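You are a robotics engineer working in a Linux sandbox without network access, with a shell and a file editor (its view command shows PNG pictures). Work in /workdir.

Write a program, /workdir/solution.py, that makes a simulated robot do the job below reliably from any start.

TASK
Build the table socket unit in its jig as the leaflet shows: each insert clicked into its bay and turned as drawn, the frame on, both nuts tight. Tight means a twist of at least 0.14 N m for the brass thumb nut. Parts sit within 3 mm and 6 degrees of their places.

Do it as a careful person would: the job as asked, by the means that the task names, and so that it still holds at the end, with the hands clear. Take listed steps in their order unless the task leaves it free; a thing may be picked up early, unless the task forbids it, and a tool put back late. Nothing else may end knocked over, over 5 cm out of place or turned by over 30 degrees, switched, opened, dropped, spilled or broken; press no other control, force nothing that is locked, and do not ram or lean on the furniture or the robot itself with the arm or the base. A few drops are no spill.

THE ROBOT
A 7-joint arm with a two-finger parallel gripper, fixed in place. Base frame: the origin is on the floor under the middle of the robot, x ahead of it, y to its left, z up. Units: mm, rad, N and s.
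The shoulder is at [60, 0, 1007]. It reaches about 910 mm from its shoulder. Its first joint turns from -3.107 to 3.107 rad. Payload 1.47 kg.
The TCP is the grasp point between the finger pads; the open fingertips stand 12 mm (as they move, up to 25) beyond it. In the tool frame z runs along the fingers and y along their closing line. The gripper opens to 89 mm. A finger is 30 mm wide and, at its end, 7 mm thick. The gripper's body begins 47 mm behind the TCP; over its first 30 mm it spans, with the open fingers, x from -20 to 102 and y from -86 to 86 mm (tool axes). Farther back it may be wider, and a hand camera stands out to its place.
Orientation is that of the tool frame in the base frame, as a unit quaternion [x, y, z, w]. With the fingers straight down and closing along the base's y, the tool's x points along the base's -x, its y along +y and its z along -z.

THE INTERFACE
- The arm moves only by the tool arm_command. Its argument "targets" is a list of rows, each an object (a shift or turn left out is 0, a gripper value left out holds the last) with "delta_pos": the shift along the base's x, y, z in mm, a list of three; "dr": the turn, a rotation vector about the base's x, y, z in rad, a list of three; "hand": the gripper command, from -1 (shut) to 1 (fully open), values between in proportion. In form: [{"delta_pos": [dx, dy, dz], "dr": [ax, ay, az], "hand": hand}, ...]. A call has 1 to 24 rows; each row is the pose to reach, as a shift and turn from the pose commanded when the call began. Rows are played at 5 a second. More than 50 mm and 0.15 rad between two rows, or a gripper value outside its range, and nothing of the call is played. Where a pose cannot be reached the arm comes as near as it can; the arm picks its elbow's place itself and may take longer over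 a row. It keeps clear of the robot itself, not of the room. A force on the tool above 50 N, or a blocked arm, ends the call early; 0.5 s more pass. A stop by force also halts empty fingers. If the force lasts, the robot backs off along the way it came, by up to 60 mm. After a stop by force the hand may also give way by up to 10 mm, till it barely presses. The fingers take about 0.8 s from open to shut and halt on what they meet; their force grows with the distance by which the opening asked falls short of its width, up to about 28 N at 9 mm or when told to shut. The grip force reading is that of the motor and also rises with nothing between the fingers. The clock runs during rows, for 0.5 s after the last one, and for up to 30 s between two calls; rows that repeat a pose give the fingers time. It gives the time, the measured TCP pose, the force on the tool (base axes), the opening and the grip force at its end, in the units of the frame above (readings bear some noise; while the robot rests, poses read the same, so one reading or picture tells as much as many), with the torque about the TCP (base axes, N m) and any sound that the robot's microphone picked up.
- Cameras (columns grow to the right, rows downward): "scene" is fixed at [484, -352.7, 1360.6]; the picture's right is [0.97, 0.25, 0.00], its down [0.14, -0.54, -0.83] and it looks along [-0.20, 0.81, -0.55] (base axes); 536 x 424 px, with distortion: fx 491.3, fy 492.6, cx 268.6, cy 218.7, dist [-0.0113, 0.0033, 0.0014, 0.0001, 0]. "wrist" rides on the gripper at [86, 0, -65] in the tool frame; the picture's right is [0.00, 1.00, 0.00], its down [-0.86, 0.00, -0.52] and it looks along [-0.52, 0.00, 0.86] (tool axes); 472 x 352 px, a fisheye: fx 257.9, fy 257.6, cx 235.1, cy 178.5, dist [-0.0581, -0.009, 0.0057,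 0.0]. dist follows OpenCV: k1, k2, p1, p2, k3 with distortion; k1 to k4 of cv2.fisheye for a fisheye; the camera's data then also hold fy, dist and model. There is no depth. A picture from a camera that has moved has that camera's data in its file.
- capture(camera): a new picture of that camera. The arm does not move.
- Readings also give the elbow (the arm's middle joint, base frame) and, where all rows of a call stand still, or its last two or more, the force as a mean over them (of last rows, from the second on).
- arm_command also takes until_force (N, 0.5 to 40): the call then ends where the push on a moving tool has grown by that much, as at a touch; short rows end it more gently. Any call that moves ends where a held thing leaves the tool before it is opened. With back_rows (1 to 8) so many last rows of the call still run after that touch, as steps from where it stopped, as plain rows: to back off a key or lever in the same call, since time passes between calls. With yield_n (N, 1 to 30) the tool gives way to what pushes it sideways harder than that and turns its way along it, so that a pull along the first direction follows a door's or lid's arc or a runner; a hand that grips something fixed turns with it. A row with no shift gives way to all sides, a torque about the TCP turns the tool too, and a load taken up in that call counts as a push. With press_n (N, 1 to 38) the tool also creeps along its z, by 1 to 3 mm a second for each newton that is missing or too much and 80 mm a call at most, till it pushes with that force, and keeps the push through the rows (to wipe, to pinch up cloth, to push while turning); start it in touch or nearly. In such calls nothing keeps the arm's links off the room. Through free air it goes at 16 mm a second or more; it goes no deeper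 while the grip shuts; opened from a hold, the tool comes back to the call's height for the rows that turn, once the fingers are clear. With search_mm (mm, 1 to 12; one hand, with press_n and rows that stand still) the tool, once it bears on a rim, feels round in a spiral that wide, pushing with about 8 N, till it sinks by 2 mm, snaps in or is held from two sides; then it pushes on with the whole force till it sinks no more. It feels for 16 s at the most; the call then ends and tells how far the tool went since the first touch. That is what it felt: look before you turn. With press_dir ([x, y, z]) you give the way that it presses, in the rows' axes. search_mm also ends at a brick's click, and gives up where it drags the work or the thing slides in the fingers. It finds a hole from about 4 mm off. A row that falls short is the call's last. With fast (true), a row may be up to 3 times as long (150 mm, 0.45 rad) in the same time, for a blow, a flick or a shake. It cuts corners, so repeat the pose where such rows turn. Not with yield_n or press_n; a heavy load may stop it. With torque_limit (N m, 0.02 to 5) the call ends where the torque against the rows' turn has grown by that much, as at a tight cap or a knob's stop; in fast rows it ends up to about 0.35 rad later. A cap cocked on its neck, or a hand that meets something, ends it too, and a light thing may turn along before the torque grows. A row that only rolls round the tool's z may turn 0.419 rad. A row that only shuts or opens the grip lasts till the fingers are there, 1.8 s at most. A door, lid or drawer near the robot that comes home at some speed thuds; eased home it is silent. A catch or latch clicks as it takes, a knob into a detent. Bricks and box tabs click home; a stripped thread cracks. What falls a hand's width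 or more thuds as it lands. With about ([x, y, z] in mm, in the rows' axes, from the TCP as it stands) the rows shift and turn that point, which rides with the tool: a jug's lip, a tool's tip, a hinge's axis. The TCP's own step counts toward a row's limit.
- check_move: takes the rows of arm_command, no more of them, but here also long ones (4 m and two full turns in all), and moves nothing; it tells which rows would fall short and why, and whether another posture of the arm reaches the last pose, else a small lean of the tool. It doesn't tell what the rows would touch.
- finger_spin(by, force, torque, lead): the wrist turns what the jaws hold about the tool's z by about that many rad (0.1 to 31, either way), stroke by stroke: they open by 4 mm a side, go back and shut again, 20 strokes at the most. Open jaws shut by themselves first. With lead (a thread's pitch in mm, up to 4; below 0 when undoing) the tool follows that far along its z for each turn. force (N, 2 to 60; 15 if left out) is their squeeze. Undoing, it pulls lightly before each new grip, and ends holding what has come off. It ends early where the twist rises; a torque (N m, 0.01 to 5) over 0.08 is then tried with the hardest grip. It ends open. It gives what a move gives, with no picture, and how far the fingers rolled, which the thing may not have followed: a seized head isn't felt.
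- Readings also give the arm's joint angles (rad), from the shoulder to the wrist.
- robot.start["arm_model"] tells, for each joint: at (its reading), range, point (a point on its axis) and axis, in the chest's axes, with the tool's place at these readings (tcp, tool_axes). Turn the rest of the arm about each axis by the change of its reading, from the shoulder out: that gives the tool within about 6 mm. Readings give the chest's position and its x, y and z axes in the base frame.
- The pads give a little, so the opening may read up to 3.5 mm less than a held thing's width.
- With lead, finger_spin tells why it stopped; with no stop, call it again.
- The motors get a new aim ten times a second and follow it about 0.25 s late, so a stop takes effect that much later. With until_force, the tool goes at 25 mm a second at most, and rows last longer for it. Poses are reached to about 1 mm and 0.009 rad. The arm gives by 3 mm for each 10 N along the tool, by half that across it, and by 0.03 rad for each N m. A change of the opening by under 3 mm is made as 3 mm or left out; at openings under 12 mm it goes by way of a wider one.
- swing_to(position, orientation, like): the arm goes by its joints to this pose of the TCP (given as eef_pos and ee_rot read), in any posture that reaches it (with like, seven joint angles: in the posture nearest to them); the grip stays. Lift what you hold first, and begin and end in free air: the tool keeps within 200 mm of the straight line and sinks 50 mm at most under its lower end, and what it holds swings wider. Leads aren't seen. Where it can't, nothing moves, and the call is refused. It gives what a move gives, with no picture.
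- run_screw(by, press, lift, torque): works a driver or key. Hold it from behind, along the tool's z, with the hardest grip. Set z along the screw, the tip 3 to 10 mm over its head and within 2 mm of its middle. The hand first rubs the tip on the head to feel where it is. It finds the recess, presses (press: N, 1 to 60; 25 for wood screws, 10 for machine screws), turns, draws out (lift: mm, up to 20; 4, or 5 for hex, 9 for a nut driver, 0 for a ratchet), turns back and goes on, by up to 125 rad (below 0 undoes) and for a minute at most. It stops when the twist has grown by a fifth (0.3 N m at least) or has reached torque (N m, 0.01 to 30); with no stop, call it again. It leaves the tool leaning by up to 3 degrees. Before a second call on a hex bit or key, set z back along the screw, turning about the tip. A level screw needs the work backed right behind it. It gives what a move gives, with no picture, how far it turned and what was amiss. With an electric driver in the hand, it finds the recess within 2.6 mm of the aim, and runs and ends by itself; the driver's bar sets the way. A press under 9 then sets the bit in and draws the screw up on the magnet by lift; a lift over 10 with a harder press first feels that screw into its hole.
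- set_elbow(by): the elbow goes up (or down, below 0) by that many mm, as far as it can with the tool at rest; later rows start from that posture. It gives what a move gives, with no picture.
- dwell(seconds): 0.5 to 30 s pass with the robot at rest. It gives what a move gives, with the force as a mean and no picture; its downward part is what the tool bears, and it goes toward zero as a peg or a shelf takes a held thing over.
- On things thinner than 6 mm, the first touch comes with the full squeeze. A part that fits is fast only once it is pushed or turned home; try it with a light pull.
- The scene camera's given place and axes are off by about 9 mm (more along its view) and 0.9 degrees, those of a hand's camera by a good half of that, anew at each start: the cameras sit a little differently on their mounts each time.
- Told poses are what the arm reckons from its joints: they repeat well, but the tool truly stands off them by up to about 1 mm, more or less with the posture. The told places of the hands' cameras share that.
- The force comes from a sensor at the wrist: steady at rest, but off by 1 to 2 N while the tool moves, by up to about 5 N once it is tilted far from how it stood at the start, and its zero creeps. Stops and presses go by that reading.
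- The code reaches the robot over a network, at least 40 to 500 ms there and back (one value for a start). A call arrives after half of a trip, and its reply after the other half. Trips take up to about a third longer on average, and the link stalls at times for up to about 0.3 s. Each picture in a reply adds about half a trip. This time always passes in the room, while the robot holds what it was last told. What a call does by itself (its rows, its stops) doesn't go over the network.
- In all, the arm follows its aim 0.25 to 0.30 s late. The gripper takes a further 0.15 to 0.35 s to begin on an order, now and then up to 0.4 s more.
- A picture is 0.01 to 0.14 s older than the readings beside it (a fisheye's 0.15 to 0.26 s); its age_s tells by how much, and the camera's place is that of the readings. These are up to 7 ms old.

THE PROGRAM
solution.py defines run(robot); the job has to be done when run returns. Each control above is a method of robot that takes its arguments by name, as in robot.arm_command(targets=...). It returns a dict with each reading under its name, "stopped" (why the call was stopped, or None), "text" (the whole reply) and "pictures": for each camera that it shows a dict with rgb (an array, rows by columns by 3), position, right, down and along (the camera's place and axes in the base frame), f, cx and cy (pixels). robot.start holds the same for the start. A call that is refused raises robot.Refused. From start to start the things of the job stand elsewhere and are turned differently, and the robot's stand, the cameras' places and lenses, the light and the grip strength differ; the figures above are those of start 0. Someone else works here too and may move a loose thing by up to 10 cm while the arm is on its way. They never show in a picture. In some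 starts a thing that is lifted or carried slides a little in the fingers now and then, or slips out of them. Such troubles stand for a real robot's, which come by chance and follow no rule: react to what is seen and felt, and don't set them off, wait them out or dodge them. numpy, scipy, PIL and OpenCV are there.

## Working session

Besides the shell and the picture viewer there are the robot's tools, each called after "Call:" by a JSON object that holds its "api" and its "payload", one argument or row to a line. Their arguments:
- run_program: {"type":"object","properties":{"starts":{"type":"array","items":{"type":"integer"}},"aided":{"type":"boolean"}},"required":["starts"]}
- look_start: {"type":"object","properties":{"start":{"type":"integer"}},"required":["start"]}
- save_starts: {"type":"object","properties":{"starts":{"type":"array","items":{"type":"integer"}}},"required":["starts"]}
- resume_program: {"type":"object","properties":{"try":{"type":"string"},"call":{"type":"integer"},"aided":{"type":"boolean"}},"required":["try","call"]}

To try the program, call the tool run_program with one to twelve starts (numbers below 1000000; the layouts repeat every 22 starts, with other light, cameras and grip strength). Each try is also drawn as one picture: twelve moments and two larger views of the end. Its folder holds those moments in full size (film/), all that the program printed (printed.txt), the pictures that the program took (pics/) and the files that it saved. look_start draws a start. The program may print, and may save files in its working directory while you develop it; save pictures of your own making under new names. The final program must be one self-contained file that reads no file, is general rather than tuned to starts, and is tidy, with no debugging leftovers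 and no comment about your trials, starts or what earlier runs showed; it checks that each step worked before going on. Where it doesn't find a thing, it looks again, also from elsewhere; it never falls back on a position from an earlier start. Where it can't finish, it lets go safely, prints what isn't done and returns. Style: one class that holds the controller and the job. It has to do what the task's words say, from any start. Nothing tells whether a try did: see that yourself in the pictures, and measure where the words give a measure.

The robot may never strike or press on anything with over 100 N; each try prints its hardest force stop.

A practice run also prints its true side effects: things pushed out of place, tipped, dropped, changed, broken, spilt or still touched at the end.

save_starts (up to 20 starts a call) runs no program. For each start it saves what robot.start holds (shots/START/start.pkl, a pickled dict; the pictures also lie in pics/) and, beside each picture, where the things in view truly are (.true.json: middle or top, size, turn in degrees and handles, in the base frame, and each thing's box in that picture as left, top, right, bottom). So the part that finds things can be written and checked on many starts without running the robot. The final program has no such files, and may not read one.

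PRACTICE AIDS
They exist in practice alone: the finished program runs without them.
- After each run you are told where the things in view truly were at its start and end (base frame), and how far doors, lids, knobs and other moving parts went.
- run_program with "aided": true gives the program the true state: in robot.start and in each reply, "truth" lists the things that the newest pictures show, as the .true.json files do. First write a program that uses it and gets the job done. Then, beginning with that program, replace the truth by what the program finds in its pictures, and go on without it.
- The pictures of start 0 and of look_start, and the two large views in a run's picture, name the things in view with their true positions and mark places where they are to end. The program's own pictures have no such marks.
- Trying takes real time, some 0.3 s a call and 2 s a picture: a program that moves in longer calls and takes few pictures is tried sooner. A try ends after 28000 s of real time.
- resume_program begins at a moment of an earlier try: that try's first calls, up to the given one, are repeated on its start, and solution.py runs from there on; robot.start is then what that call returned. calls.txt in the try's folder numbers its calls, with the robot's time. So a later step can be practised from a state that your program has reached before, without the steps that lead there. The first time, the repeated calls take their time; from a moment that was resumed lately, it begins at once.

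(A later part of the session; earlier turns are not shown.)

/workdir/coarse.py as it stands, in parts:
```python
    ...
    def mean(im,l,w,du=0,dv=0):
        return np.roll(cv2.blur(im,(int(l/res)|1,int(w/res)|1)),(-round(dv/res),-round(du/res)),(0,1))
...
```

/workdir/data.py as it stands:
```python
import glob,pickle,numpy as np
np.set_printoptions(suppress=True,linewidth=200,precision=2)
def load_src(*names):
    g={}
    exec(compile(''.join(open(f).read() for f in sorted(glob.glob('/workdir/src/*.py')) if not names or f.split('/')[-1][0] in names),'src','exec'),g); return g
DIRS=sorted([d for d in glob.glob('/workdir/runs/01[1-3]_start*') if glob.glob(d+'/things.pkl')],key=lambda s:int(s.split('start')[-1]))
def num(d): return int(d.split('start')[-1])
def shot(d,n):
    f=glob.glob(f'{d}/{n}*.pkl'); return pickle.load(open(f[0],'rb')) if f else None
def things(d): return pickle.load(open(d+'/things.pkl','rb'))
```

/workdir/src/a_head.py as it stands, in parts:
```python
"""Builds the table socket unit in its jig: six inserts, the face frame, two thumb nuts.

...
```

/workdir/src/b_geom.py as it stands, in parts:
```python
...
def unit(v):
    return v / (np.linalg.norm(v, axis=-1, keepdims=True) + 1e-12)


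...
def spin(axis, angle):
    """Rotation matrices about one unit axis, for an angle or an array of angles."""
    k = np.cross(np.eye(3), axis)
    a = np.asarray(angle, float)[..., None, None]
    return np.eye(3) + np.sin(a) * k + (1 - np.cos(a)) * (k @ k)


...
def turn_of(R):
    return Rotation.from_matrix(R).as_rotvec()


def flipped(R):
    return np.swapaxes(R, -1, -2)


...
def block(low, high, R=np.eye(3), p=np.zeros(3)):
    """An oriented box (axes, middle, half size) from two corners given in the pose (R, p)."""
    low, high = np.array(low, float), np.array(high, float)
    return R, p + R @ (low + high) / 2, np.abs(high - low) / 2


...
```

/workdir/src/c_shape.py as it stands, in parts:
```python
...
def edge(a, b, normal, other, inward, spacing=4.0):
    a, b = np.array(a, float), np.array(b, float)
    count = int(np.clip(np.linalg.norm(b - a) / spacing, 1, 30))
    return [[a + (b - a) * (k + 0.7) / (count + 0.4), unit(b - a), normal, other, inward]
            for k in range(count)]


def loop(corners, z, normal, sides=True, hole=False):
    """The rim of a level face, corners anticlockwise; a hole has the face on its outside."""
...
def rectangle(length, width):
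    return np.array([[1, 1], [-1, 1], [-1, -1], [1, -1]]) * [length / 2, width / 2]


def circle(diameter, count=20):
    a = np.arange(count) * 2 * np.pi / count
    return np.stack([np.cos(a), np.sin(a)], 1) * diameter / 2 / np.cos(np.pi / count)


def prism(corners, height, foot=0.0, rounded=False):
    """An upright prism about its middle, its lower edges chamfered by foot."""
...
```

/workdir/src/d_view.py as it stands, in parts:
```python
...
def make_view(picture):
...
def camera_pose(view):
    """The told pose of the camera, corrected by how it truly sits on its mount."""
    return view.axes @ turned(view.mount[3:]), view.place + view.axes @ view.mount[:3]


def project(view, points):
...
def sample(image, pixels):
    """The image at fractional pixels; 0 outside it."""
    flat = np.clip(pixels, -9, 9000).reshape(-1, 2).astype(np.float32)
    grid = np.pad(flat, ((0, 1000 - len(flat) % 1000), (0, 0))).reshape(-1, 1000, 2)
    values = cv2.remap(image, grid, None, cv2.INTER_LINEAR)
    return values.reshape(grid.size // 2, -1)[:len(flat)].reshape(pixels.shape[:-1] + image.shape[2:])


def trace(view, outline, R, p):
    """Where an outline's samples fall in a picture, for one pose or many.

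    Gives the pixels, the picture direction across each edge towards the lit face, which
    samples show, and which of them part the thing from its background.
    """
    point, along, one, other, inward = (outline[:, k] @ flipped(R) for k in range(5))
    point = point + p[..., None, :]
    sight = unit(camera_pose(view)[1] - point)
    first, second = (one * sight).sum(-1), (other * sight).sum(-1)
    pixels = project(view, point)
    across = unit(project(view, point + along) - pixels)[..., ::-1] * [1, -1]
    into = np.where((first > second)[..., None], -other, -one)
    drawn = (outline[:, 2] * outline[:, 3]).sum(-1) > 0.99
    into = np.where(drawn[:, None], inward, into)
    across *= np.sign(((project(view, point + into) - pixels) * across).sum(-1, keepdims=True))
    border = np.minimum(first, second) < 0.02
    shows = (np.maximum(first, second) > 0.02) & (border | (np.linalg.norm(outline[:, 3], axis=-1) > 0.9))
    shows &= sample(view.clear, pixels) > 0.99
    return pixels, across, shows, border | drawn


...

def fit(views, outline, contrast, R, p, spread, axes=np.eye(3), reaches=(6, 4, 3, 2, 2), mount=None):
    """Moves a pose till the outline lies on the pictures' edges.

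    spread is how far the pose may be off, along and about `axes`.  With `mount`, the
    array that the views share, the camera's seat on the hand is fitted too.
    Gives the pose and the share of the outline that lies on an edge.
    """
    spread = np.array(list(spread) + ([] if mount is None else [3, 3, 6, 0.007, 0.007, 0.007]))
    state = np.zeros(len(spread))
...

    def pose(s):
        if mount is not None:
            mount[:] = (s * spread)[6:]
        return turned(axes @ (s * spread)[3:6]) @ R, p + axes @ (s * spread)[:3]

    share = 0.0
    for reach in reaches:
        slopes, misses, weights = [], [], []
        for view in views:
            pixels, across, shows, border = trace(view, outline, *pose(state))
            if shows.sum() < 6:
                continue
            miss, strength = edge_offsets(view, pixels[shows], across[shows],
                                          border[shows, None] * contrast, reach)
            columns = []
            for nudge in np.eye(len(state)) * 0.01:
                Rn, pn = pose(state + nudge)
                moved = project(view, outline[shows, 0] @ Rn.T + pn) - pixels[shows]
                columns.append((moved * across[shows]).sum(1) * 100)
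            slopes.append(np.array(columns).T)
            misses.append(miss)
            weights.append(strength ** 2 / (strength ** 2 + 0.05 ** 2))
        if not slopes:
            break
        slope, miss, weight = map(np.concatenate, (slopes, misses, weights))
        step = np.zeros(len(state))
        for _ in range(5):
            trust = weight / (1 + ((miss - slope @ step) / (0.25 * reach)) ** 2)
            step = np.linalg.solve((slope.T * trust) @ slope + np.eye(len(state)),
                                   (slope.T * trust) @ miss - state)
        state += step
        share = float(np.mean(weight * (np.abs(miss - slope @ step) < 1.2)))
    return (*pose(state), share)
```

```bash
cd /workdir && python - <<'E'
s=open('src/d_view.py').read()
a=s.index("def trace("); b=s.index("def fit(")
s=s[:a]+'''def trace(view, shape, R, p):
    """Where a shape's edge samples fall in a picture, for one pose or many.

    Gives the pixels, the picture direction across each edge into the thing, which samples
    face the camera, and the change of colour expected that way (0 where any will do).
    """
    point, along, one, other, inward = (shape.outline[:, k] @ flipped(R) for k in range(5))
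    point = point + p[..., None, :]
    sight = unit(camera_pose(view)[1] - point)
    first, second = (one * sight).sum(-1), (other * sight).sum(-1)
    drawn = (shape.outline[:, 2] * shape.outline[:, 3]).sum(-1) > 0.99
    sharp = np.linalg.norm(shape.outline[:, 3], axis=-1) > 0.9
    border = np.minimum(first, second) < 0.02
    into = np.where(drawn[:, None], inward, np.where((first > second)[..., None], -other, -one))
    pixels = project(view, point)
    across = unit(project(view, point + along) - pixels)[..., ::-1] * [1, -1]
    across *= np.sign(((project(view, point + into) - pixels) * across).sum(-1, keepdims=True))
    change = np.where(drawn[:, None], unit(np.ones(3)), border[..., None] * unit(shape.hue.sum(0)))
    return pixels, across, (np.maximum(first, second) > 0.02) & (border | sharp), change


def step_strength(slope, change):
    return np.where(change.any(-1), (slope * change).sum(-1), 0.6 * np.linalg.norm(slope, axis=-1))


def agreement(view, shape, R, p, slack):
    """For many poses: how well the outline meets the picture's edges, to within slack mm."""
    pixels, across, shows, change = trace(view, shape, R, p)
    step = max(1.3, slack * view.focal[0] / np.linalg.norm(p.reshape(-1, 3).mean(0) - view.place))
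    inner, outer = sample(view.tone, pixels + across * step), sample(view.tone, pixels - across * step)
    merit = np.tanh(step_strength((inner - outer) / (inner + outer + 1), change) / 0.12)
    return (merit * shows * sample(view.clear, pixels)).sum(-1) / np.maximum(shows.sum(-1), 1)


def edge_offsets(view, pixels, across, change, reach):
    """How far along `across` the nearest fitting step lies from each pixel, and its strength."""
    steps = np.arange(-reach - 1.5, reach + 1.6, 0.5)
    aside = across[:, None, None, ::-1] * [1, -1] * np.array([-1.2, 0, 1.2])[:, None]
    line = pixels[:, None, None] + across[:, None, None] * steps[:, None, None] + aside
    profile = sample(view.tone, line).mean(2)
    slope = (profile[:, 4:] - profile[:, :-4]) / (profile.mean(1, keepdims=True) + 1)
    strength = step_strength(slope, change[:, None])
    before, here, after = strength[:, :-2], strength[:, 1:-1], strength[:, 2:]
    merit = np.sqrt(np.maximum(here, 0)) * (here >= before) * (here > after)
    best = (merit * np.exp(-0.5 * (steps[3:-3] / reach) ** 2)).argmax(1)
    before, here, after, merit = (a[np.arange(len(best)), best] for a in (before, here, after, merit))
    shift = 0.25 * (after - before) / np.maximum(2 * here - before - after, 1e-6)
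    return steps[3:-3][best] + np.clip(shift, -0.5, 0.5), merit ** 2 * (sample(view.clear, pixels) > 0.99)


'''+s[b:]
s=s.replace("def fit(views, outline, contrast, R,","def fit(views, shape, R,").replace("pixels, across, shows, border = trace(view, outline, *pose(state))","pixels, across, shows, change = trace(view, shape, *pose(state))")
s=s.replace("""edge_offsets(view, pixels[shows], across[shows],
                                          border[shows, None] * contrast, reach)""","edge_offsets(view, pixels[shows], across[shows], change[shows], reach)").replace("outline[shows, 0] @ Rn.T","shape.outline[shows, 0] @ Rn.T")
open('src/d_view.py','w').write(s)
E
cat > t_face.py <<'E'
from data import *
globals().update(load_src())
CAL=pickle.load(open('tmp/cal.pkl','rb'))
HUE=dict(black=-np.eye(3),blue=np.array([Z-X,Z-Y]),green=np.array([Y-X,Y-Z]),yellow=np.array([X-Z,[-1.4,2.4,-1]]))
rows=[]
for c in HUE:
    sh=Record(outline=np.array(prism(rectangle(22,45),32,1.5)),hue=HUE[c]); row=[]
    for d in DIRS:
        k,t=[(k,t) for k,t in things(d).items() if k.startswith(c)][0]
        s=shot(d,'p_'+c)
        if not s: continue
        v=make_view(s['pic']); v.mount=CAL[num(d)][0]
        R=spin(Z,np.radians(t['yaw']))@spin(Y,np.pi/2); p=np.array(t['centre'],float)
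        R2,p2,q=fit([v],sh,R,p,[5,5,.3,.003,.003,.2])
        f=R2[:,2]; cs=f@unit(camera_pose(v)[1]-p2-16*f)
        print(c,num(d),(R.T@(p2-p))[1:],np.degrees(turn_of(R2@R.T))[2].round(1),round(q,2),round(cs,2))
        if abs(cs)>.25:
            sg=np.sign(cs); g=np.stack(np.meshgrid(np.arange(-26,26,.25),np.arange(-14,14,.25)),-1)
            P=p2+16*f*sg+g[...,:1]*R2[:,1]+g[...,1:]*R2[:,0]
            row.append(sample(v.tone,project(v,P))-12)
    rows.append(np.hstack((row+[row[0]*0]*8)[:8]))
cv2.imwrite('tmp/v.png',np.clip(np.vstack(rows)[...,::-1]*1.6,0,255).astype(np.uint8))
E
python -W ignore t_face.py | paste - - 
```

```text
black 0 [ 0.56 -0.66] 0.1 0.99 -0.55	black 1 [ 0.88 -0.87] -0.2 0.99 -0.08
black 2 [-0.1   0.77] -0.1 0.91 -0.54	black 3 [-0.06 -1.05] 0.3 0.98 -0.08
black 4 [0.6  1.64] -0.6 0.97 0.43	black 5 [-1.45 -0.03] 0.2 0.99 0.45
black 7 [-1.51  0.22] -0.2 0.99 0.42	black 8 [ 1.69 -0.93] 0.2 0.96 -0.55
black 11 [0.47 0.03] -1.4 0.29 -0.54	black 13 [-0.96  1.09] 0.2 0.99 -0.52
black 14 [ 0.62 -0.83] 0.2 0.99 -0.07	black 16 [ 0.02 -1.26] -0.6 0.99 -0.09
black 19 [ 0.8 -0.1] 0.0 0.99 -0.1	black 20 [0.67 0.85] 0.5 0.95 -0.07
blue 0 [-0.74 -1.46] -0.3 0.95 0.42	blue 1 [ 1.13 -0.63] -0.5 0.94 0.4
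blue 2 [ 0.29 -0.51] 0.1 0.95 -0.1	blue 3 [ 0.83 -0.81] 0.2 0.96 -0.09
blue 4 [2.32 0.51] 0.2 0.97 -0.09	blue 5 [-1.5  -1.35] 0.5 0.95 0.44
blue 7 [-1.66 -0.21] 0.4 0.96 -0.48	blue 8 [0.18 0.66] -0.0 0.96 -0.56
blue 11 [-0.05 -1.41] 0.0 0.95 -0.54	blue 13 [-0.73 -1.19] 0.1 0.94 -0.52
blue 14 [-0.36  1.29] 0.1 0.96 -0.11	blue 16 [ 0.65 -0.89] -0.7 0.97 -0.56
blue 17 [-0.27  1.46] 0.4 0.97 -0.55	blue 19 [-0.12 -0.34] 0.2 0.96 -0.1
blue 20 [0.77 0.5 ] -0.3 0.9 0.39	green 0 [-0.62 -0.76] -0.3 0.92 0.42
green 1 [-1.21 -0.  ] -0.5 0.93 -0.38	green 2 [-0.23  0.37] 0.1 0.91 -0.53
green 3 [-0.07 -1.17] -0.1 0.93 -0.55	green 4 [ 0.7  -2.12] -0.3 0.93 0.44
green 5 [ 1.87 -0.82] 0.5 0.92 0.45	green 7 [ 0.92 -0.11] -0.5 0.91 0.33
green 8 [0.44 0.3 ] -0.8 0.92 -0.55	green 11 [0.69 0.57] -0.2 0.91 -0.08
green 13 [ 0.59 -0.56] 0.4 0.89 -0.06	green 14 [-0.7 -0.3] -0.3 0.92 -0.07
green 16 [-1.03  0.59] 0.3 0.94 -0.07	green 17 [-0.   -0.51] 0.1 0.91 0.4
green 19 [-0.08 -0.68] 0.2 0.93 -0.52	green 20 [0.53 0.36] 0.6 0.93 -0.07
yellow 0 [ 1.18 -0.3 ] -0.5 0.95 -0.55	yellow 1 [-1.07 -0.89] 0.2 0.97 -0.69
yellow 2 [-0.8  -0.12] -0.2 0.82 -0.19	yellow 4 [ 0.49 -2.72] -0.6 0.94 -0.47
yellow 5 [-1.27 -1.26] 0.4 0.96 -0.09	yellow 7 [-0.2   0.54] 0.3 0.95 -0.08
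yellow 8 [-0.34  0.36] 0.2 0.95 -0.09	yellow 11 [ 0.47 -1.03] 0.1 0.94 -0.37
yellow 13 [0.39 0.46] 0.2 0.95 -0.07	yellow 14 [-0.56 -1.34] -0.3 0.95 -0.09
yellow 16 [0.82 0.37] 0.1 0.91 0.43	yellow 17 [-0.19  0.88] 0.8 0.95 -0.06
yellow 19 [-0.12  0.02] -0.5 0.69 0.11	yellow 20 [-0.64  1.91] -0.3 0.96 -0.53
```

View /workdir/tmp/v.png

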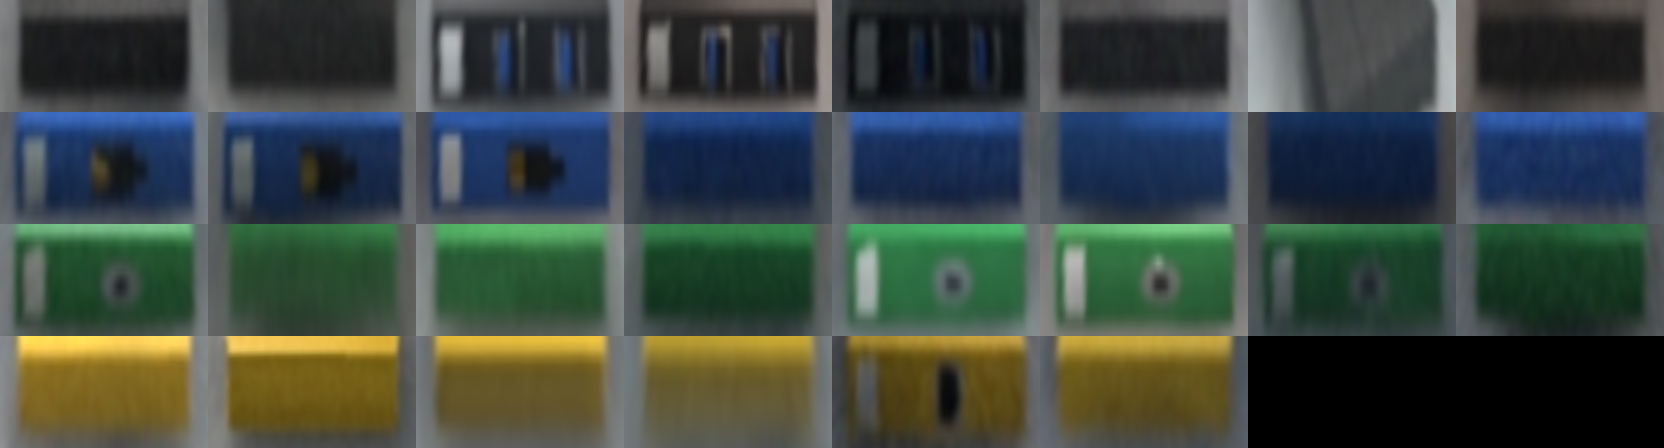

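```bash
cd /workdir && cat >> src/c_shape.py <<'E'


def make_shape(size, hue, outline, rests=(np.eye(3),), anchor=0.0, blob=None):
    """hue: rows that grow, in log colour, from the bench to the thing.  rests: how it can lie.

    A search starts from a patch of the thing's colour, blob wide and anchor off its middle.
    """
    return Record(size=np.array(size, float), hue=np.array(hue, float), outline=np.array(outline, float),
                  rests=rests, anchor=anchor, blob=blob)


def insert_shape(width, hue):
    outline = prism(rectangle(width, 45), 32, foot=1.5)
    rests = [np.eye(3), spin(Y, np.pi / 2)]
    if width == 45:
        outline += loop(circle(38.5), 16, Z, sides=False, hole=True)
    else:
        rests.append(spin(X, np.pi / 2))
    return make_shape((width, 45, 32), hue, outline, rests, blob=width / 2 + 16)


DARK, LIGHT = -np.eye(3), np.eye(3)
RED, GREEN, BLUE = [X - Y, X - Z], [Y - X, Y - Z], [Z - X, Z - Y]
YELLOW, WOOD = [X - Z, [-1.4, 2.4, -1]], [X - Z, X - Y, Y - Z]

RIM = 39.0                      # top of the housing above the bench
STUD_X, STUD_TOP = 113.0, 62.0
SEATED_TOP = 51.0               # top of a clicked insert, and of the frame
NUT_START = 55.5                # underside of a nut that rests on the start of its thread

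# The leaflet's order: name, shape, and the bay's place along the housing, the orange mark on the left.
INSERTS = [('red mains insert', insert_shape(45, RED), 73.0),
           ('white mains insert', insert_shape(45, LIGHT), -73.0),
           ('blue network insert', insert_shape(22, BLUE), -12.3),
           ('black charging insert', insert_shape(22, DARK), -36.9),
           ('green audio insert', insert_shape(22, GREEN), 36.9),
           ('yellow video insert', insert_shape(22, YELLOW), 12.3)]
FRAME = make_shape((252, 58, 12), DARK, prism(rectangle(252, 58), 12)
                   + loop(rectangle(193, 46), 6, Z, hole=True) + loop(rectangle(193, 46), -6, -Z, hole=True),
                   anchor=111.0, blob=24.0)
NUT = make_shape((22, 22, 14), YELLOW, prism(circle(22), 14, rounded=True),
                 (np.eye(3), spin(Y, np.pi / 2)), blob=14.0)
BOARD = make_shape((110, 50, 8), WOOD, prism(rectangle(110, 50), 8), anchor=30.0, blob=36.0)
BAYS = make_shape((191.6, 46.3, 0), LIGHT, loop(rectangle(191.6, 46.3), RIM - 1.5, Z, sides=False, hole=True))
LEAN = np.array([0.0, 0.47, 0.883])
LEAFLET = make_shape((420, 193, 265), LIGHT, edge(-210 * X, 210 * X, Z, Z, LEAN) + [
    s for side in (X, -X) for s in edge(210 * side, 210 * side + 120 * LEAN, Z, Z, -side, 8.0)])
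E
cat > src/e_find.py <<'E'


# ------------------------------------------------------------------ finding things

def height_of(shape, R):
    return np.abs(R[..., 2, :]) @ shape.size


def top_view(view, image, R, p, reach, cell):
    """The image laid out on the plane of the pose (R, p); also the cells' points."""
    ticks = np.arange(-reach, reach + cell / 2, cell)
    points = p + ticks[None, :, None] * R[:, 0] + ticks[:, None, None] * R[:, 1]
    return sample(image, project(view, points)), points


def window_mean(image, cell, length, width, x=0.0, y=0.0):
    mean = cv2.blur(image, (int(length / cell) | 1, int(width / cell) | 1))
    return np.roll(mean, (-round(y / cell), -round(x / cell)), (0, 1))


def spot_jig(view, around, reach, cell=3.0):
    """The likeliest place of the long dark opening with its bright rim and the jig's blue ends."""
    tone = np.log(view.tone)
    blue = np.clip(((tone @ np.transpose(BLUE)).min(2) - 0.15) * 6, 0, 1).astype(np.float32)
    light, points = top_view(view, tone.mean(2) * view.clear, np.eye(3), around + RIM * Z, reach, cell)
    light[light < 2] = np.median(tone)
    blue = top_view(view, blue, np.eye(3), around + 15 * Z, reach, cell)[0]
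    middle, best = (len(light) - 1) / 2, (0.0, 0.0, around)
    for degrees in range(0, 180, 3):
        turn = cv2.getRotationMatrix2D((middle, middle), degrees, 1)
        grey, ends = (cv2.warpAffine(image, turn, image.shape, borderMode=cv2.BORDER_REPLICATE)
                      for image in (light, blue))
        rim = np.min([window_mean(grey, cell, *w) for w in
                      ((20, 46, 111, 0), (20, 46, -111, 0), (184, 8, 0, 28), (184, 8, 0, -28))], 0)
        blocks = window_mean(ends, cell, 36, 90, 122) + window_mean(ends, cell, 36, 90, -122)
        score = np.tanh(rim - window_mean(grey, cell, 184, 38)) * (0.3 + np.minimum(blocks / 0.1, 1))
        row, column = np.unravel_index(score.argmax(), score.shape)
        if score[row, column] > best[0]:
            yaw = np.radians(degrees)
            best = (score[row, column], yaw, around + spin(Z, yaw) @ (points[row, column] - around) * [1, 1, 0])
    return best


def patches(view, shape, R, p, reach, cell=3.0):
    """Places on the bench where the thing's colour stands out from its surroundings, best first."""
    image = np.dstack([np.log(view.tone) @ shape.hue.T.astype(np.float32), view.clear])
    laid, points = top_view(view, image, R, p + shape.size.min() * 0.7 * Z, reach, cell)
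    core = window_mean(laid, cell, shape.blob, shape.blob)
    contrasts = []
    for x, y in circle(2.0 * shape.blob + 22, 8):
        ring = np.roll(core, (round(y / cell), round(x / cell)), (0, 1))
        contrasts.append(np.where(ring[..., -1] > 0.99, (core - ring)[..., :-1].min(2), 0.1))
    response = np.sort(contrasts, 0)[2:].mean(0) * (core[..., -1] > 0.99) * (np.sort(contrasts, 0)[2] > 0.03)
    peaks = (response == cv2.dilate(response, np.ones((9, 9)))) & (response > 0.1)
    return points[peaks][np.argsort(-response[peaks])]


def fit_resting(view, shape, R, p):
    """Fits a thing that lies flat; a nut may also lie on the board or lean on its edge."""
    free = (4, 4, 3, 0.02, 0.02, 0.15) if shape is NUT else (4, 4, 0.3, 0.003, 0.003, 0.15)
    return fit([view], shape, R, p, free, reaches=(5, 3, 2, 2))


def match(view, shape, patch, bench_height):
    """The pose in which the shape best explains the picture round a patch, and its share of edges."""
    thin = Record(outline=shape.outline[::1 + len(shape.outline) // 70], hue=shape.hue)
    shifts = np.array(list(product((-9, -4.5, 0, 4.5, 9), repeat=2))) @ np.array([X, Y])
    best = (None, None, 0.0)
    for rest in shape.rests:
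        yaws = np.radians(np.arange(0, 360, 3) if shape.anchor else np.arange(0, 180, 12))
        R = np.repeat(spin(Z, yaws) @ rest, len(shifts), 0)
        p = patch + np.tile(shifts, (len(yaws), 1)) - shape.anchor * R[:, :, 0]
        p[:, 2] = bench_height + height_of(shape, rest) / 2
        k = agreement(view, thin, R, p, 3.0).argmax()
        R, p, share = fit_resting(view, shape, R[k], p[k])
        best = max(best, (R, p, share), key=lambda found: found[2])
    return best


def mark_evidence(view, shape, R, p):
    """How clearly an insert's face shows its marks in this pose; None if the face is turned away."""
    if R[:, 2] @ unit(camera_pose(view)[1] - p - 16 * R[:, 2]) < 0.25:
        return None

    def tones(points):
        return np.log(sample(view.tone, project(view, np.array(points, float) @ R.T + p)) + 1)

    if shape.size[0] < 45:
        label, *plain = (tones([[x, y, 16] for x in (-4, 0, 4)]).mean(0) for y in (17.3, 11.5, -17.3))
        return (label - np.maximum(*plain)).max()
    corners = tones([[x, y, 16] for x, y in rectangle(36, 36)]).mean()
    recess = tones([[x, y, 16] for x, y in circle(28, 8)]).mean(1).min()
    holes, between = (tones([9.5 * way - Z, -9.5 * way - Z]).mean(1).min() for way in (X, Y))
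    return corners - recess + between - holes


def read_marks(view, shape, R, p):
    """Of the poses with the same outline, the one that the marks bear out; and whether they could."""
    turns = [spin(Z, a) for a in np.arange(0, 2 * np.pi, np.pi if shape.size[0] < 45 else np.pi / 2)]
    poses = [R @ over @ turn for over in (np.eye(3), spin(X, np.pi)) for turn in turns]
    evidence = [mark_evidence(view, shape, pose, p) for pose in poses]
    best = np.argmax([0.15 if e is None else e for e in evidence])
    return poses[best], any(e is not None for e in evidence)
E
cat > t_find.py <<'E'
from data import *
globals().update(load_src())
import time,sys
CAL=pickle.load(open('tmp/cal.pkl','rb'))
SH={n:s for n,s,_ in INSERTS}; SH.update({'face frame':FRAME,'brass thumb nut':NUT,'nut board':BOARD})
def mask(v):
    m=np.ones(v.clear.shape,np.uint8)
    for s in (1,-1):
        c=v.centre; f=v.focal[0]/258
        poly=np.array([[85,85],[105,45],[125,45],[145,105],[236,125],[236,200],[100,200]])*[s,1]*f+c
        cv2.fillPoly(m,[poly.astype(np.int32)],0)
    yy,xx=np.indices(m.shape); m[np.hypot(xx-v.centre[0],yy-v.centre[1])>v.focal[0]*0.96]=0
    v.clear=m.astype(np.float32)
for d in DIRS[int(sys.argv[1]):int(sys.argv[2])]:
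    T=things(d); mount,Rh,ph=CAL[num(d)]; ph=ph-39*Z
    V=[make_view(shot(d,n)['pic']) for n in ('s0','s1','s2')]
    for v in V: v.mount=mount; mask(v)
    t0=time.time(); line=[]
    for name,sh in SH.items():
        out=[]
        for v in V:
            under=camera_pose(v)[1]*[1,1,0]+ph*Z
            P=patches(v,sh,Rh,under,330); L=(P-ph)@Rh
            P=P[(abs(L[:,0])<480)&(abs(L[:,1])<260)&~((abs(L[:,0])<157)&(abs(L[:,1])<37))][:3]
            for q in P:
                R,p,s=match(v,sh,q,ph[2])
                if R is None: continue
                e=min(np.linalg.norm(p-t['centre']) for k,t in T.items() if k.startswith(name))
                out.append((s,e,(p-ph)@Rh))
        good=[o for o in out if o[1]<8]; bad=[o for o in out if o[1]>=8]
        g=max(good,key=lambda o:o[0]) if good else (0,0); b=max(bad,key=lambda o:o[0]) if bad else (0,0,np.zeros(3))
        line.append(f"{name[:3]} {g[0]:.2f}/{b[0]:.2f}"+(f"{b[2].round().astype(int).tolist()}e{b[1]:.0f}" if b[0]>g[0]-.2 else ''))
    print(num(d),round(time.time()-t0),' '.join(line),flush=True)
E
export OMP_NUM_THREADS=1 OPENBLAS_NUM_THREADS=1; (python -W ignore t_find.py 0 8 > tmp/o1 2>&1 &  python -W ignore t_find.py 8 16 > tmp/o2 2>&1; wait); cat tmp/o1 tmp/o2
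```

```text
0 5 red 0.93/0.43 whi 0.00/0.57[-40, -50, 22]e133 blu 0.94/0.37 bla 0.92/0.67 gre 0.86/0.00 yel 0.85/0.52 fac 0.97/0.49 bra 0.97/0.66 nut 0.93/0.41
1 5 red 0.99/0.49 whi 0.86/0.49 blu 0.97/0.43 bla 0.99/0.59 gre 0.93/0.00 yel 0.97/0.42 fac 0.83/0.32 bra 0.96/0.65 nut 0.95/0.32
2 5 red 0.91/0.47 whi 0.00/0.63[-458, -49, 22]e229 blu 0.96/0.37 bla 0.96/0.75 gre 0.88/0.00 yel 0.92/0.54 fac 0.85/0.30 bra 0.69/0.68[-348, 73, 11]e338 nut 0.89/0.30
3 5 red 0.96/0.57 whi 0.00/0.44[24, 171, 23]e445 blu 0.93/0.34 bla 0.97/0.63 gre 0.86/0.00 yel 0.94/0.45 fac 0.83/0.30 bra 0.68/0.95[271, -4, 7]e9 nut 0.86/0.33
4 5 red 0.92/0.70 whi 0.00/0.45[41, -49, 23]e156 blu 0.86/0.33 bla 0.00/0.71[58, -101, 11]e104 gre 0.95/0.00 yel 0.97/0.52 fac 0.00/0.35[87, 97, 6]e245 bra 0.74/0.61[128, 208, 11]e221 nut 0.91/0.52
5 5 red 0.92/0.51 whi 0.00/0.49[11, -44, 16]e371 blu 0.97/0.45 bla 0.87/0.72[-394, 29, 16]e618 gre 0.90/0.00 yel 0.93/0.51 fac 0.89/0.32 bra 0.72/0.59[-66, -183, 11]e301 nut 0.93/0.47
7 5 red 0.92/0.67 whi 0.00/0.41[12, 43, 23]e92 blu 0.87/0.31 bla 0.90/0.66 gre 0.96/0.00 yel 0.96/0.48 fac 0.82/0.31 bra 0.62/0.56[-209, -88, 10]e474 nut 0.94/0.30
8 5 red 0.96/0.51 whi 0.00/0.39[10, -221, 22]e324 blu 0.85/0.40 bla 0.99/0.66 gre 0.93/0.00 yel 0.92/0.53 fac 0.86/0.32 bra 0.90/0.55 nut 0.90/0.31
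11 6 red 0.92/0.41 whi 0.00/0.37[53, -27, 22]e268 blu 0.92/0.34 bla 0.89/0.70[91, -127, 11]e266 gre 0.94/0.00 yel 0.95/0.52 fac 0.95/0.47 bra 0.86/0.74[-305, 48, 10]e578 nut 0.89/0.37
13 5 red 0.92/0.50 whi 0.00/0.38[39, -49, 16]e280 blu 0.89/0.30 bla 0.00/0.76[65, -115, 22]e162 gre 0.93/0.00 yel 0.90/0.50 fac 0.97/0.24 bra 0.92/0.60 nut 0.85/0.35
14 5 red 0.92/0.48 whi 0.00/0.64[-48, -41, 23]e210 blu 0.94/0.37 bla 0.96/0.82[57, -85, 11]e183 gre 0.91/0.00 yel 0.70/0.48 fac 0.97/0.37 bra 0.95/0.63 nut 0.83/0.33
16 5 red 0.91/0.52 whi 0.00/0.53[50, -21, 23]e425 blu 0.92/0.29 bla 0.90/0.65 gre 0.91/0.00 yel 0.86/0.57 fac 0.98/0.38 bra 0.66/0.61[-321, -1, 11]e399 nut 0.88/0.32
17 5 red 0.97/0.53 whi 0.00/0.44[50, 55, 23]e319 blu 0.92/0.42 bla 0.96/0.72 gre 0.84/0.34 yel 0.93/0.44 fac 0.98/0.33 bra 0.97/0.58 nut 0.91/0.39
19 5 red 0.92/0.41 whi 0.00/0.35[2, 256, 16]e360 blu 0.79/0.35 bla 0.98/0.67 gre 0.91/0.24 yel 0.96/0.49 fac 0.95/0.32 bra 0.95/0.66 nut 0.85/0.31
20 5 red 0.88/0.54 whi 0.00/0.48[88, 166, 23]e433 blu 0.95/0.39 bla 0.97/0.62 gre 0.91/0.00 yel 0.96/0.47 fac 0.74/0.36 bra 0.95/0.60 nut 0.92/0.37
```

```bash
cd /workdir && cat > src/c2_hand.py <<'E'


# ------------------------------------------------------------------ the hand

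CAMERA_SEAT = np.array([86.0, 0.0, -65.0])
OPEN = 88.8


def finger_reach(opening):
    """How far the fingertips stand beyond the TCP."""
    return np.interp(opening, (0, 21.6, 30.8, 44.8, 57.6, 70.8, OPEN), (24.4, 25.2, 24.9, 23.5, 21.5, 18.5, 12.4))


def finger_boxes(opening):
    tip, y = finger_reach(opening), opening / 2
    return [block((-half, side * y, top), (half, side * (y + thick), bottom)) for side in (1, -1)
            for half, thick, top, bottom in ((15.5, 9.5, tip - 12, tip), (16, 14, tip - 24, tip - 12),
                                             (17, 19, tip - 45, tip - 24), (22, 44, -60, tip - 45))]


def hand_boxes(opening):
    """Boxes round the fingers, the gripper's body, its camera and the flange, in tool axes."""
    return finger_boxes(opening) + [
        block((-24, -58, -77), (40, 58, -42)), block((-42, -60, -150), (42, 60, -77)),
        block((66, -22, -100), (106, 22, -50)), block((30, -22, -146), (115, 22, -67)),
        block((-64, -25, -146), (-30, 25, -72)), block((-58, -58, -305), (58, 58, -150))]
E
cat >> src/d_view.py <<'E'


def covered(view, box, points):
    """Which of the points the camera sees through the box, or before it."""
    R, middle, half = box
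    eye = (camera_pose(view)[1] - middle) @ R
    ray = (points - middle) @ R - eye + 1e-9
    ends = (np.array([-1, 1])[:, None, None] * half - eye) / ray
    return (ends.min(0).max(-1) < ends.max(0).min(-1)) & (ends.max(0).min(-1) > 0)


def hide_fingers(view, R, p, opening):
    """Marks the fingers of the tool at (R, p), and the lens's dark corners, as not to be used."""
    rows, columns = np.indices(view.clear.shape)
    clear = (np.hypot(columns - view.centre[0], rows - view.centre[1]) < 0.96 * view.focal[0]).astype(np.uint8)
    corners = np.array(list(product((-1, 1), (-1, 0, 1), (-1, 1))))
    for _, middle, half in finger_boxes(opening):
        pixels = project(view, (middle + corners * (half + 0.7)) @ R.T + p)
        cv2.fillConvexPoly(clear, cv2.convexHull(pixels.round().astype(np.int32)), 0)
    view.clear = clear.astype(np.float32)
E
python - <<'E'
s=open('/workdir/src/d_view.py').read()
s=s.replace("slopes, misses, weights = [], [], []","slopes, misses, weights, counts = [], [], [], []")
s=s.replace("            weights.append(strength ** 2 / (strength ** 2 + 0.05 ** 2))\n","""            weights.append(strength ** 2 / (strength ** 2 + 0.05 ** 2))
            counts.append(np.where(change[shows].any(1), 1, 0.3)
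                          * np.where(sample(view.clear, pixels[shows]) > 0.99, 1, 0.3))
""")
s=s.replace("slope, miss, weight = map(np.concatenate, (slopes, misses, weights))","slope, miss, weight, count = map(np.concatenate, (slopes, misses, weights, counts))")
s=s.replace("share = float(np.mean(weight * (np.abs(miss - slope @ step) < 1.2)))","share = float(np.average(weight * (np.abs(miss - slope @ step) < 1.2), weights=count))")
open('/workdir/src/d_view.py','w').write(s)
s=open('/workdir/src/c_shape.py').read()
s=s.replace("prism(circle(22), 14, rounded=True),","prism(circle(22), 14, rounded=True)\n                 + loop(circle(5.5, 8), 7, Z, sides=False, hole=True),")
open('/workdir/src/c_shape.py','w').write(s)
s=open('/workdir/t_find.py').read()
a=s.index('def mask'); b=s.index('for d in DIRS')
s=s[:a]+'''CAMR=np.array([[0,1,0],[-0.8557,0,-0.5175],[-0.5175,0,0.8557]]).T
def mask(v):
    R=v.axes@CAMR.T; hide_fingers(v,R,v.place-R@CAMERA_SEAT,OPEN)
'''+s[b:]
s=s.replace("P=P[(abs(L[:,0])<480)&(abs(L[:,1])<260)&~((abs(L[:,0])<157)&(abs(L[:,1])<37))][:3]","""ok=(abs(L[:,0])<480)&(abs(L[:,1])<260)
            for b in (block((-157,-37,0),(157,37,5),Rh,ph),block((-127,-30,0),(127,30,39),Rh,ph)): ok&=~covered(v,b,P)
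            P=P[ok][:5]""")
s=s.replace("    t0=time.time()","    IM.append(V[1].tone*(0.4+0.6*V[1].clear[...,None])*1.5); t0=time.time()").replace("for d in DIRS","IM=[]\nfor d in DIRS")
s+="\nif sys.argv[1]=='0': cv2.imwrite('tmp/v.png',np.clip(np.hstack([IM[0],IM[4],IM[5]])[...,::-1],0,255).astype(np.uint8))\n"
open('/workdir/t_find.py','w').write(s)
E
export OMP_NUM_THREADS=1 OPENBLAS_NUM_THREADS=1; (python -W ignore t_find.py 0 8 > tmp/o1 2>&1 &  python -W ignore t_find.py 8 16 > tmp/o2 2>&1; wait); cat tmp/o1 tmp/o2
```

```text
0 6 red 0.96/0.45 whi 0.00/0.61[-453, -49, 22]e416 blu 0.95/0.38 bla 0.96/0.72 gre 0.91/0.00 yel 0.81/0.50 fac 0.98/0.32 bra 0.97/0.63 nut 0.94/0.40
1 6 red 0.99/0.54 whi 0.84/0.56 blu 0.97/0.36 bla 0.99/0.70 gre 0.92/0.00 yel 0.97/0.40 fac 0.92/0.41 bra 0.83/0.76[334, 234, 10]e166 nut 0.95/0.29
2 6 red 0.91/0.53 whi 0.00/0.63[-458, -49, 22]e229 blu 0.96/0.35 bla 0.93/0.70 gre 0.90/0.00 yel 0.92/0.51 fac 0.92/0.34 bra 0.70/0.69[106, 229, 11]e157 nut 0.92/0.21
3 6 red 0.96/0.58 whi 0.00/0.54[-457, -49, 22]e266 blu 0.93/0.26 bla 0.97/0.70 gre 0.85/0.00 yel 0.93/0.41 fac 0.93/0.36 bra 0.68/0.96[271, -4, 7]e9 nut 0.87/0.60
4 7 red 0.95/0.68 whi 0.00/0.50[18, 144, 23]e332 blu 0.90/0.28 bla 0.00/0.64[-141, -92, 22]e304 gre 0.95/0.00 yel 0.96/0.52 fac 0.98/0.39 bra 0.77/0.61[128, 208, 11]e221 nut 0.93/0.49
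5 7 red 0.92/0.53 whi 0.00/0.57[115, 195, 23]e495 blu 0.97/0.40 bla 0.95/0.76[-159, 219, 16]e537 gre 0.92/0.00 yel 0.95/0.60 fac 0.97/0.35 bra 0.82/0.52 nut 0.94/0.47
7 6 red 0.92/0.67 whi 0.00/0.68[-454, -47, 22]e421 blu 0.84/0.87[-229, 32, 16]e9 bla 0.96/0.74 gre 0.95/0.00 yel 0.95/0.45 fac 0.94/0.31 bra 0.70/0.65[173, 235, 13]e141 nut 0.94/0.26
8 6 red 0.96/0.48 whi 0.00/0.69[-456, -49, 22]e530 blu 0.87/0.30 bla 0.99/0.76 gre 0.92/0.00 yel 0.90/0.50 fac 0.95/0.32 bra 0.90/0.70 nut 0.92/0.32
11 7 red 0.93/0.56 whi 0.00/0.51[204, 158, 22]e474 blu 0.91/0.31 bla 0.93/0.83[343, -189, 16]e8 gre 0.94/0.00 yel 0.95/0.49 fac 0.98/0.62 bra 0.87/0.61 nut 0.92/0.36
13 6 red 0.92/0.48 whi 0.00/0.59[-457, -49, 22]e228 blu 0.87/0.27 bla 0.00/0.73[65, -115, 22]e162 gre 0.92/0.00 yel 0.93/0.47 fac 0.98/0.24 bra 0.92/0.67 nut 0.90/0.29
14 6 red 0.92/0.53 whi 0.00/0.67[62, 138, 23]e357 blu 0.94/0.33 bla 0.97/0.79[57, -85, 11]e183 gre 0.91/0.00 yel 0.82/0.45 fac 0.98/0.41 bra 0.95/0.58 nut 0.88/0.32
16 6 red 0.93/0.57 whi 0.00/0.53[-256, 169, 23]e355 blu 0.95/0.31 bla 0.93/0.70 gre 0.92/0.27 yel 0.83/0.51 fac 0.98/0.37 bra 0.66/0.60[-321, -1, 11]e399 nut 0.87/0.24
17 6 red 0.97/0.52 whi 0.00/0.49[-457, -48, 23]e244 blu 0.95/0.38 bla 0.98/0.76 gre 0.85/0.24 yel 0.92/0.41 fac 0.99/0.35 bra 0.97/0.55 nut 0.92/0.37
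19 6 red 0.92/0.43 whi 0.00/0.65[-454, -49, 23]e205 blu 0.79/0.44 bla 0.99/0.79[142, -118, 16]e108 gre 0.91/0.18 yel 0.96/0.46 fac 0.95/0.34 bra 0.95/0.71 nut 0.90/0.28
20 7 red 0.90/0.62 whi 0.00/0.61[89, 167, 23]e434 blu 0.96/0.31 bla 0.97/0.70 gre 0.91/0.00 yel 0.96/0.43 fac 0.84/0.37 bra 0.96/0.75 nut 0.93/0.33
```

View /workdir/tmp/v.png

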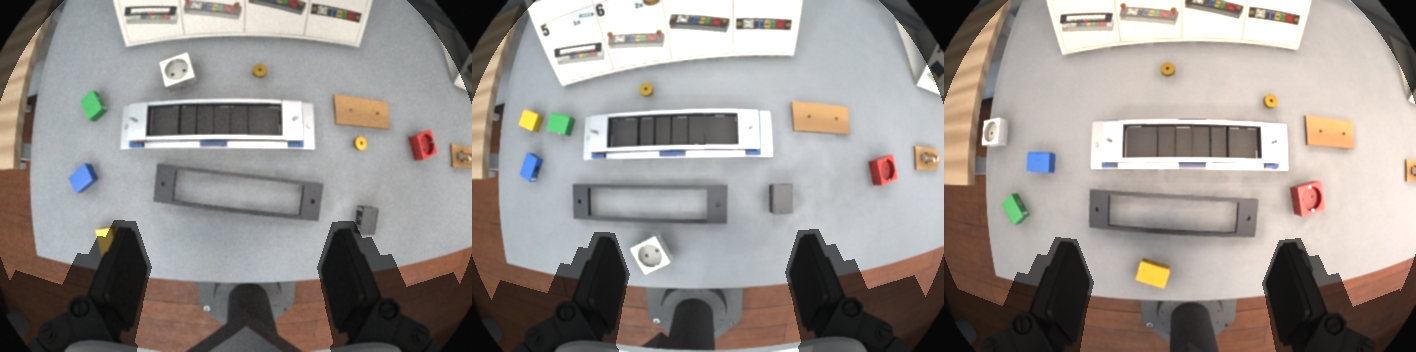

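```bash
cd /workdir && cat > t_nut.py <<'E'
from data import *
globals().update(load_src())
CAL=pickle.load(open('tmp/cal.pkl','rb'))
ims=[]
for d in DIRS:
  for k,t in things(d).items():
    if 'thumb' not in k: continue
    s=shot(d,'p_'+k.replace(' ','_'))
    if not s: continue
    v=make_view(s['pic']); v.mount=CAL[num(d)][0]
    p=np.array(t['centre'],float); R,p2,q=fit_resting(v,NUT,np.eye(3),p)
    px,ac,sh,ch=trace(v,NUT,R,p2); c=project(v,p2).round().astype(int)
    im=s['pic']['rgb'][c[1]-28:c[1]+28,c[0]-28:c[0]+28,::-1]
    if im.shape[:2]!=(56,56): continue
    im=cv2.resize(np.clip(im*1.5,0,255).astype(np.uint8),None,fx=4,fy=4,interpolation=cv2.INTER_CUBIC)
    for a in px[sh]: cv2.circle(im,tuple(((a-c+28.5)*4).astype(int)),1,(255,0,0),-1)
    cv2.putText(im,f'{num(d)} {q:.2f} z{p2[2]-p[2]:.1f}',(3,18),0,.6,(255,255,255),2); ims.append(im)
ims=(ims+[ims[0]*0]*7)[:28]
cv2.imwrite('tmp/v.png',np.vstack([np.hstack(ims[i:i+7]) for i in range(0,28,7)]))
E
python -W ignore t_nut.py
```

```text
(no output)
```

View /workdir/tmp/v.png

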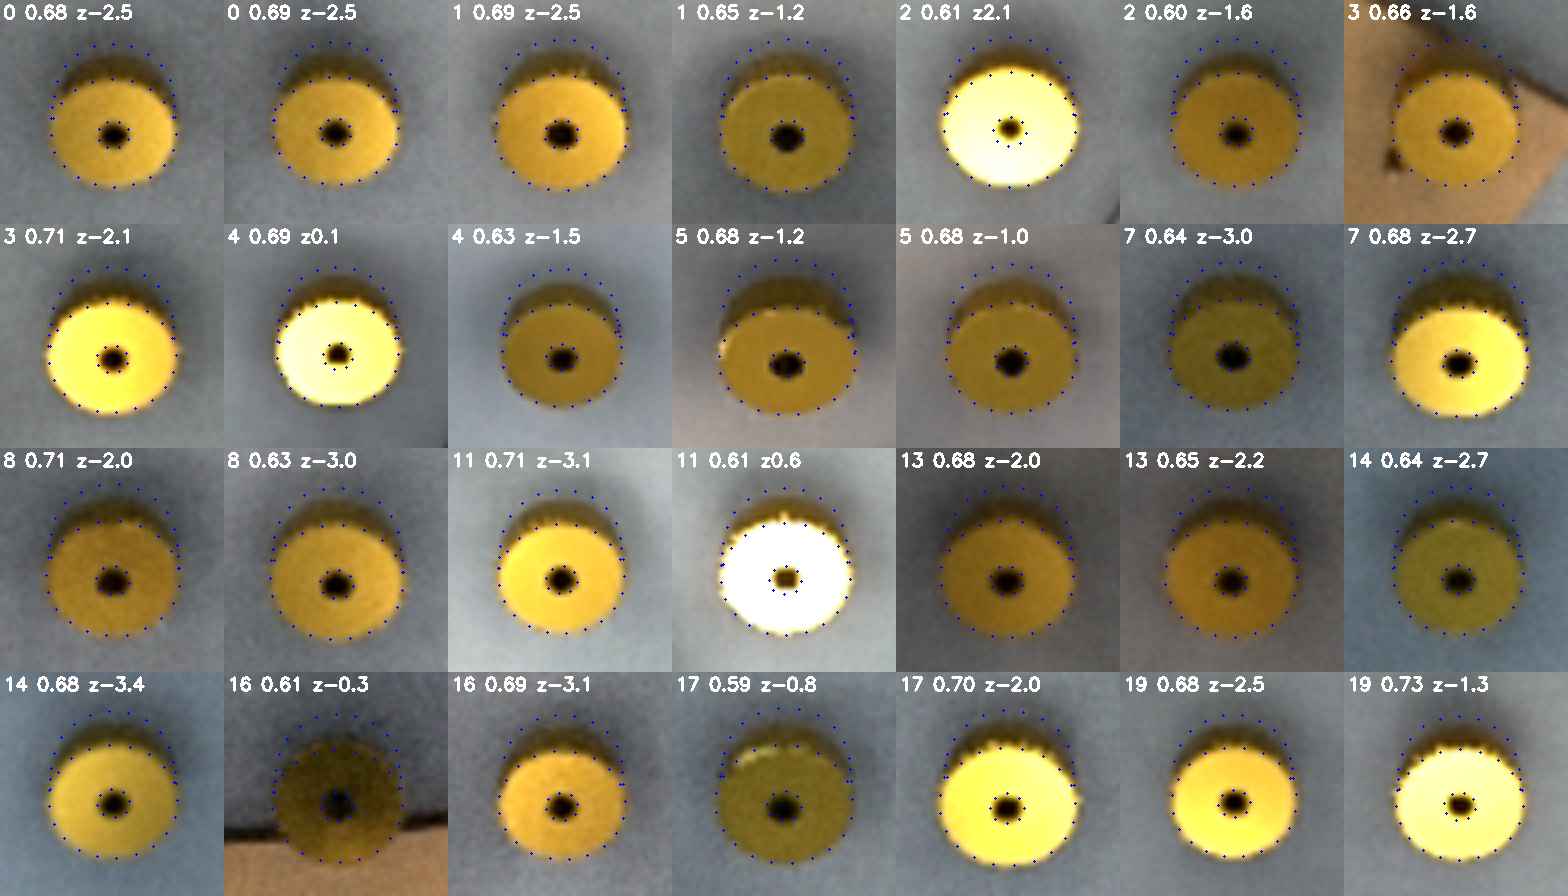

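```bash
cd /workdir && cat > t_nut2.py <<'E'
from data import *
globals().update(load_src())
CAL=pickle.load(open('tmp/cal.pkl','rb'))
D=[];obl=[]
for d in DIRS:
  for k,t in things(d).items():
    if 'thumb' not in k: continue
    s=shot(d,'p_'+k.replace(' ','_'))
    if s: 
        v=make_view(s['pic']); v.mount=CAL[num(d)][0]; D.append((v,np.array(t['centre'],float)))
    for f in glob.glob(d+'/[pc]*.pkl'):
        pic=pickle.load(open(f,'rb'))['pic']; v=make_view(pic); v.mount=CAL[num(d)][0]
        p=np.array(t['centre'],float); e=camera_pose(v)[1]-p; px=project(v,p)
        if 30<px[0]<440 and 20<px[1]<330 and e[2]/np.linalg.norm(e)<.55 and (px[1]<220 or abs(px[0]-236)<70):
            r=unit(np.cross(Z,e)); u=np.cross(unit(e),r); g=np.stack(np.meshgrid(np.arange(-20,20,.2),np.arange(20,-20,-.2)),-1)
            obl.append((np.linalg.norm(e),sample(v.tone,project(v,p+g[...,:1]*r+g[...,1:]*u))))
obl.sort(key=lambda o:o[0]); cv2.imwrite('tmp/v.png',np.clip(np.hstack([o[1] for o in obl[:7]])[...,::-1]*1.4,0,255).astype(np.uint8))
for dia in (21,21.5,22):
  for hb in (8,9,10,11):
    o=np.array(prism(circle(dia),hb,rounded=True)); o[:,0,2]+=7-hb/2
    sh=Record(outline=np.concatenate([o,loop(circle(5.2,8),7,Z,sides=False,hole=True)]),hue=NUT.hue)
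    r=[fit([v],sh,np.eye(3),p,(4,4,3,.02,.02,.1),reaches=(5,3,2,2)) for v,p in D]
    dz=[x[1][2]-p[2] for x,(v,p) in zip(r,D)]
    print(dia,hb,np.percentile([x[2] for x in r],[0,20,50]),np.mean(dz).round(2),np.std(dz).round(2))
E
python -W ignore t_nut2.py
```

```text
21 8 [0.5  0.83 0.88] 1.38 0.7
21 9 [0.59 0.82 0.88] 1.02 0.65
21 10 [0.59 0.82 0.86] 0.45 0.69
21 11 [0.48 0.78 0.82] 0.25 0.79
21.5 8 [0.73 0.84 0.88] -0.03 1.04
21.5 9 [0.68 0.83 0.87] -0.39 1.01
21.5 10 [0.65 0.82 0.86] -0.74 1.13
21.5 11 [0.6  0.73 0.81] -0.68 1.17
22 8 [0.68 0.84 0.86] -1.55 1.13
22 9 [0.65 0.82 0.86] -1.88 1.2
22 10 [0.64 0.8  0.85] -2.1 1.29
22 11 [0.61 0.7  0.76] -2.04 1.28
```

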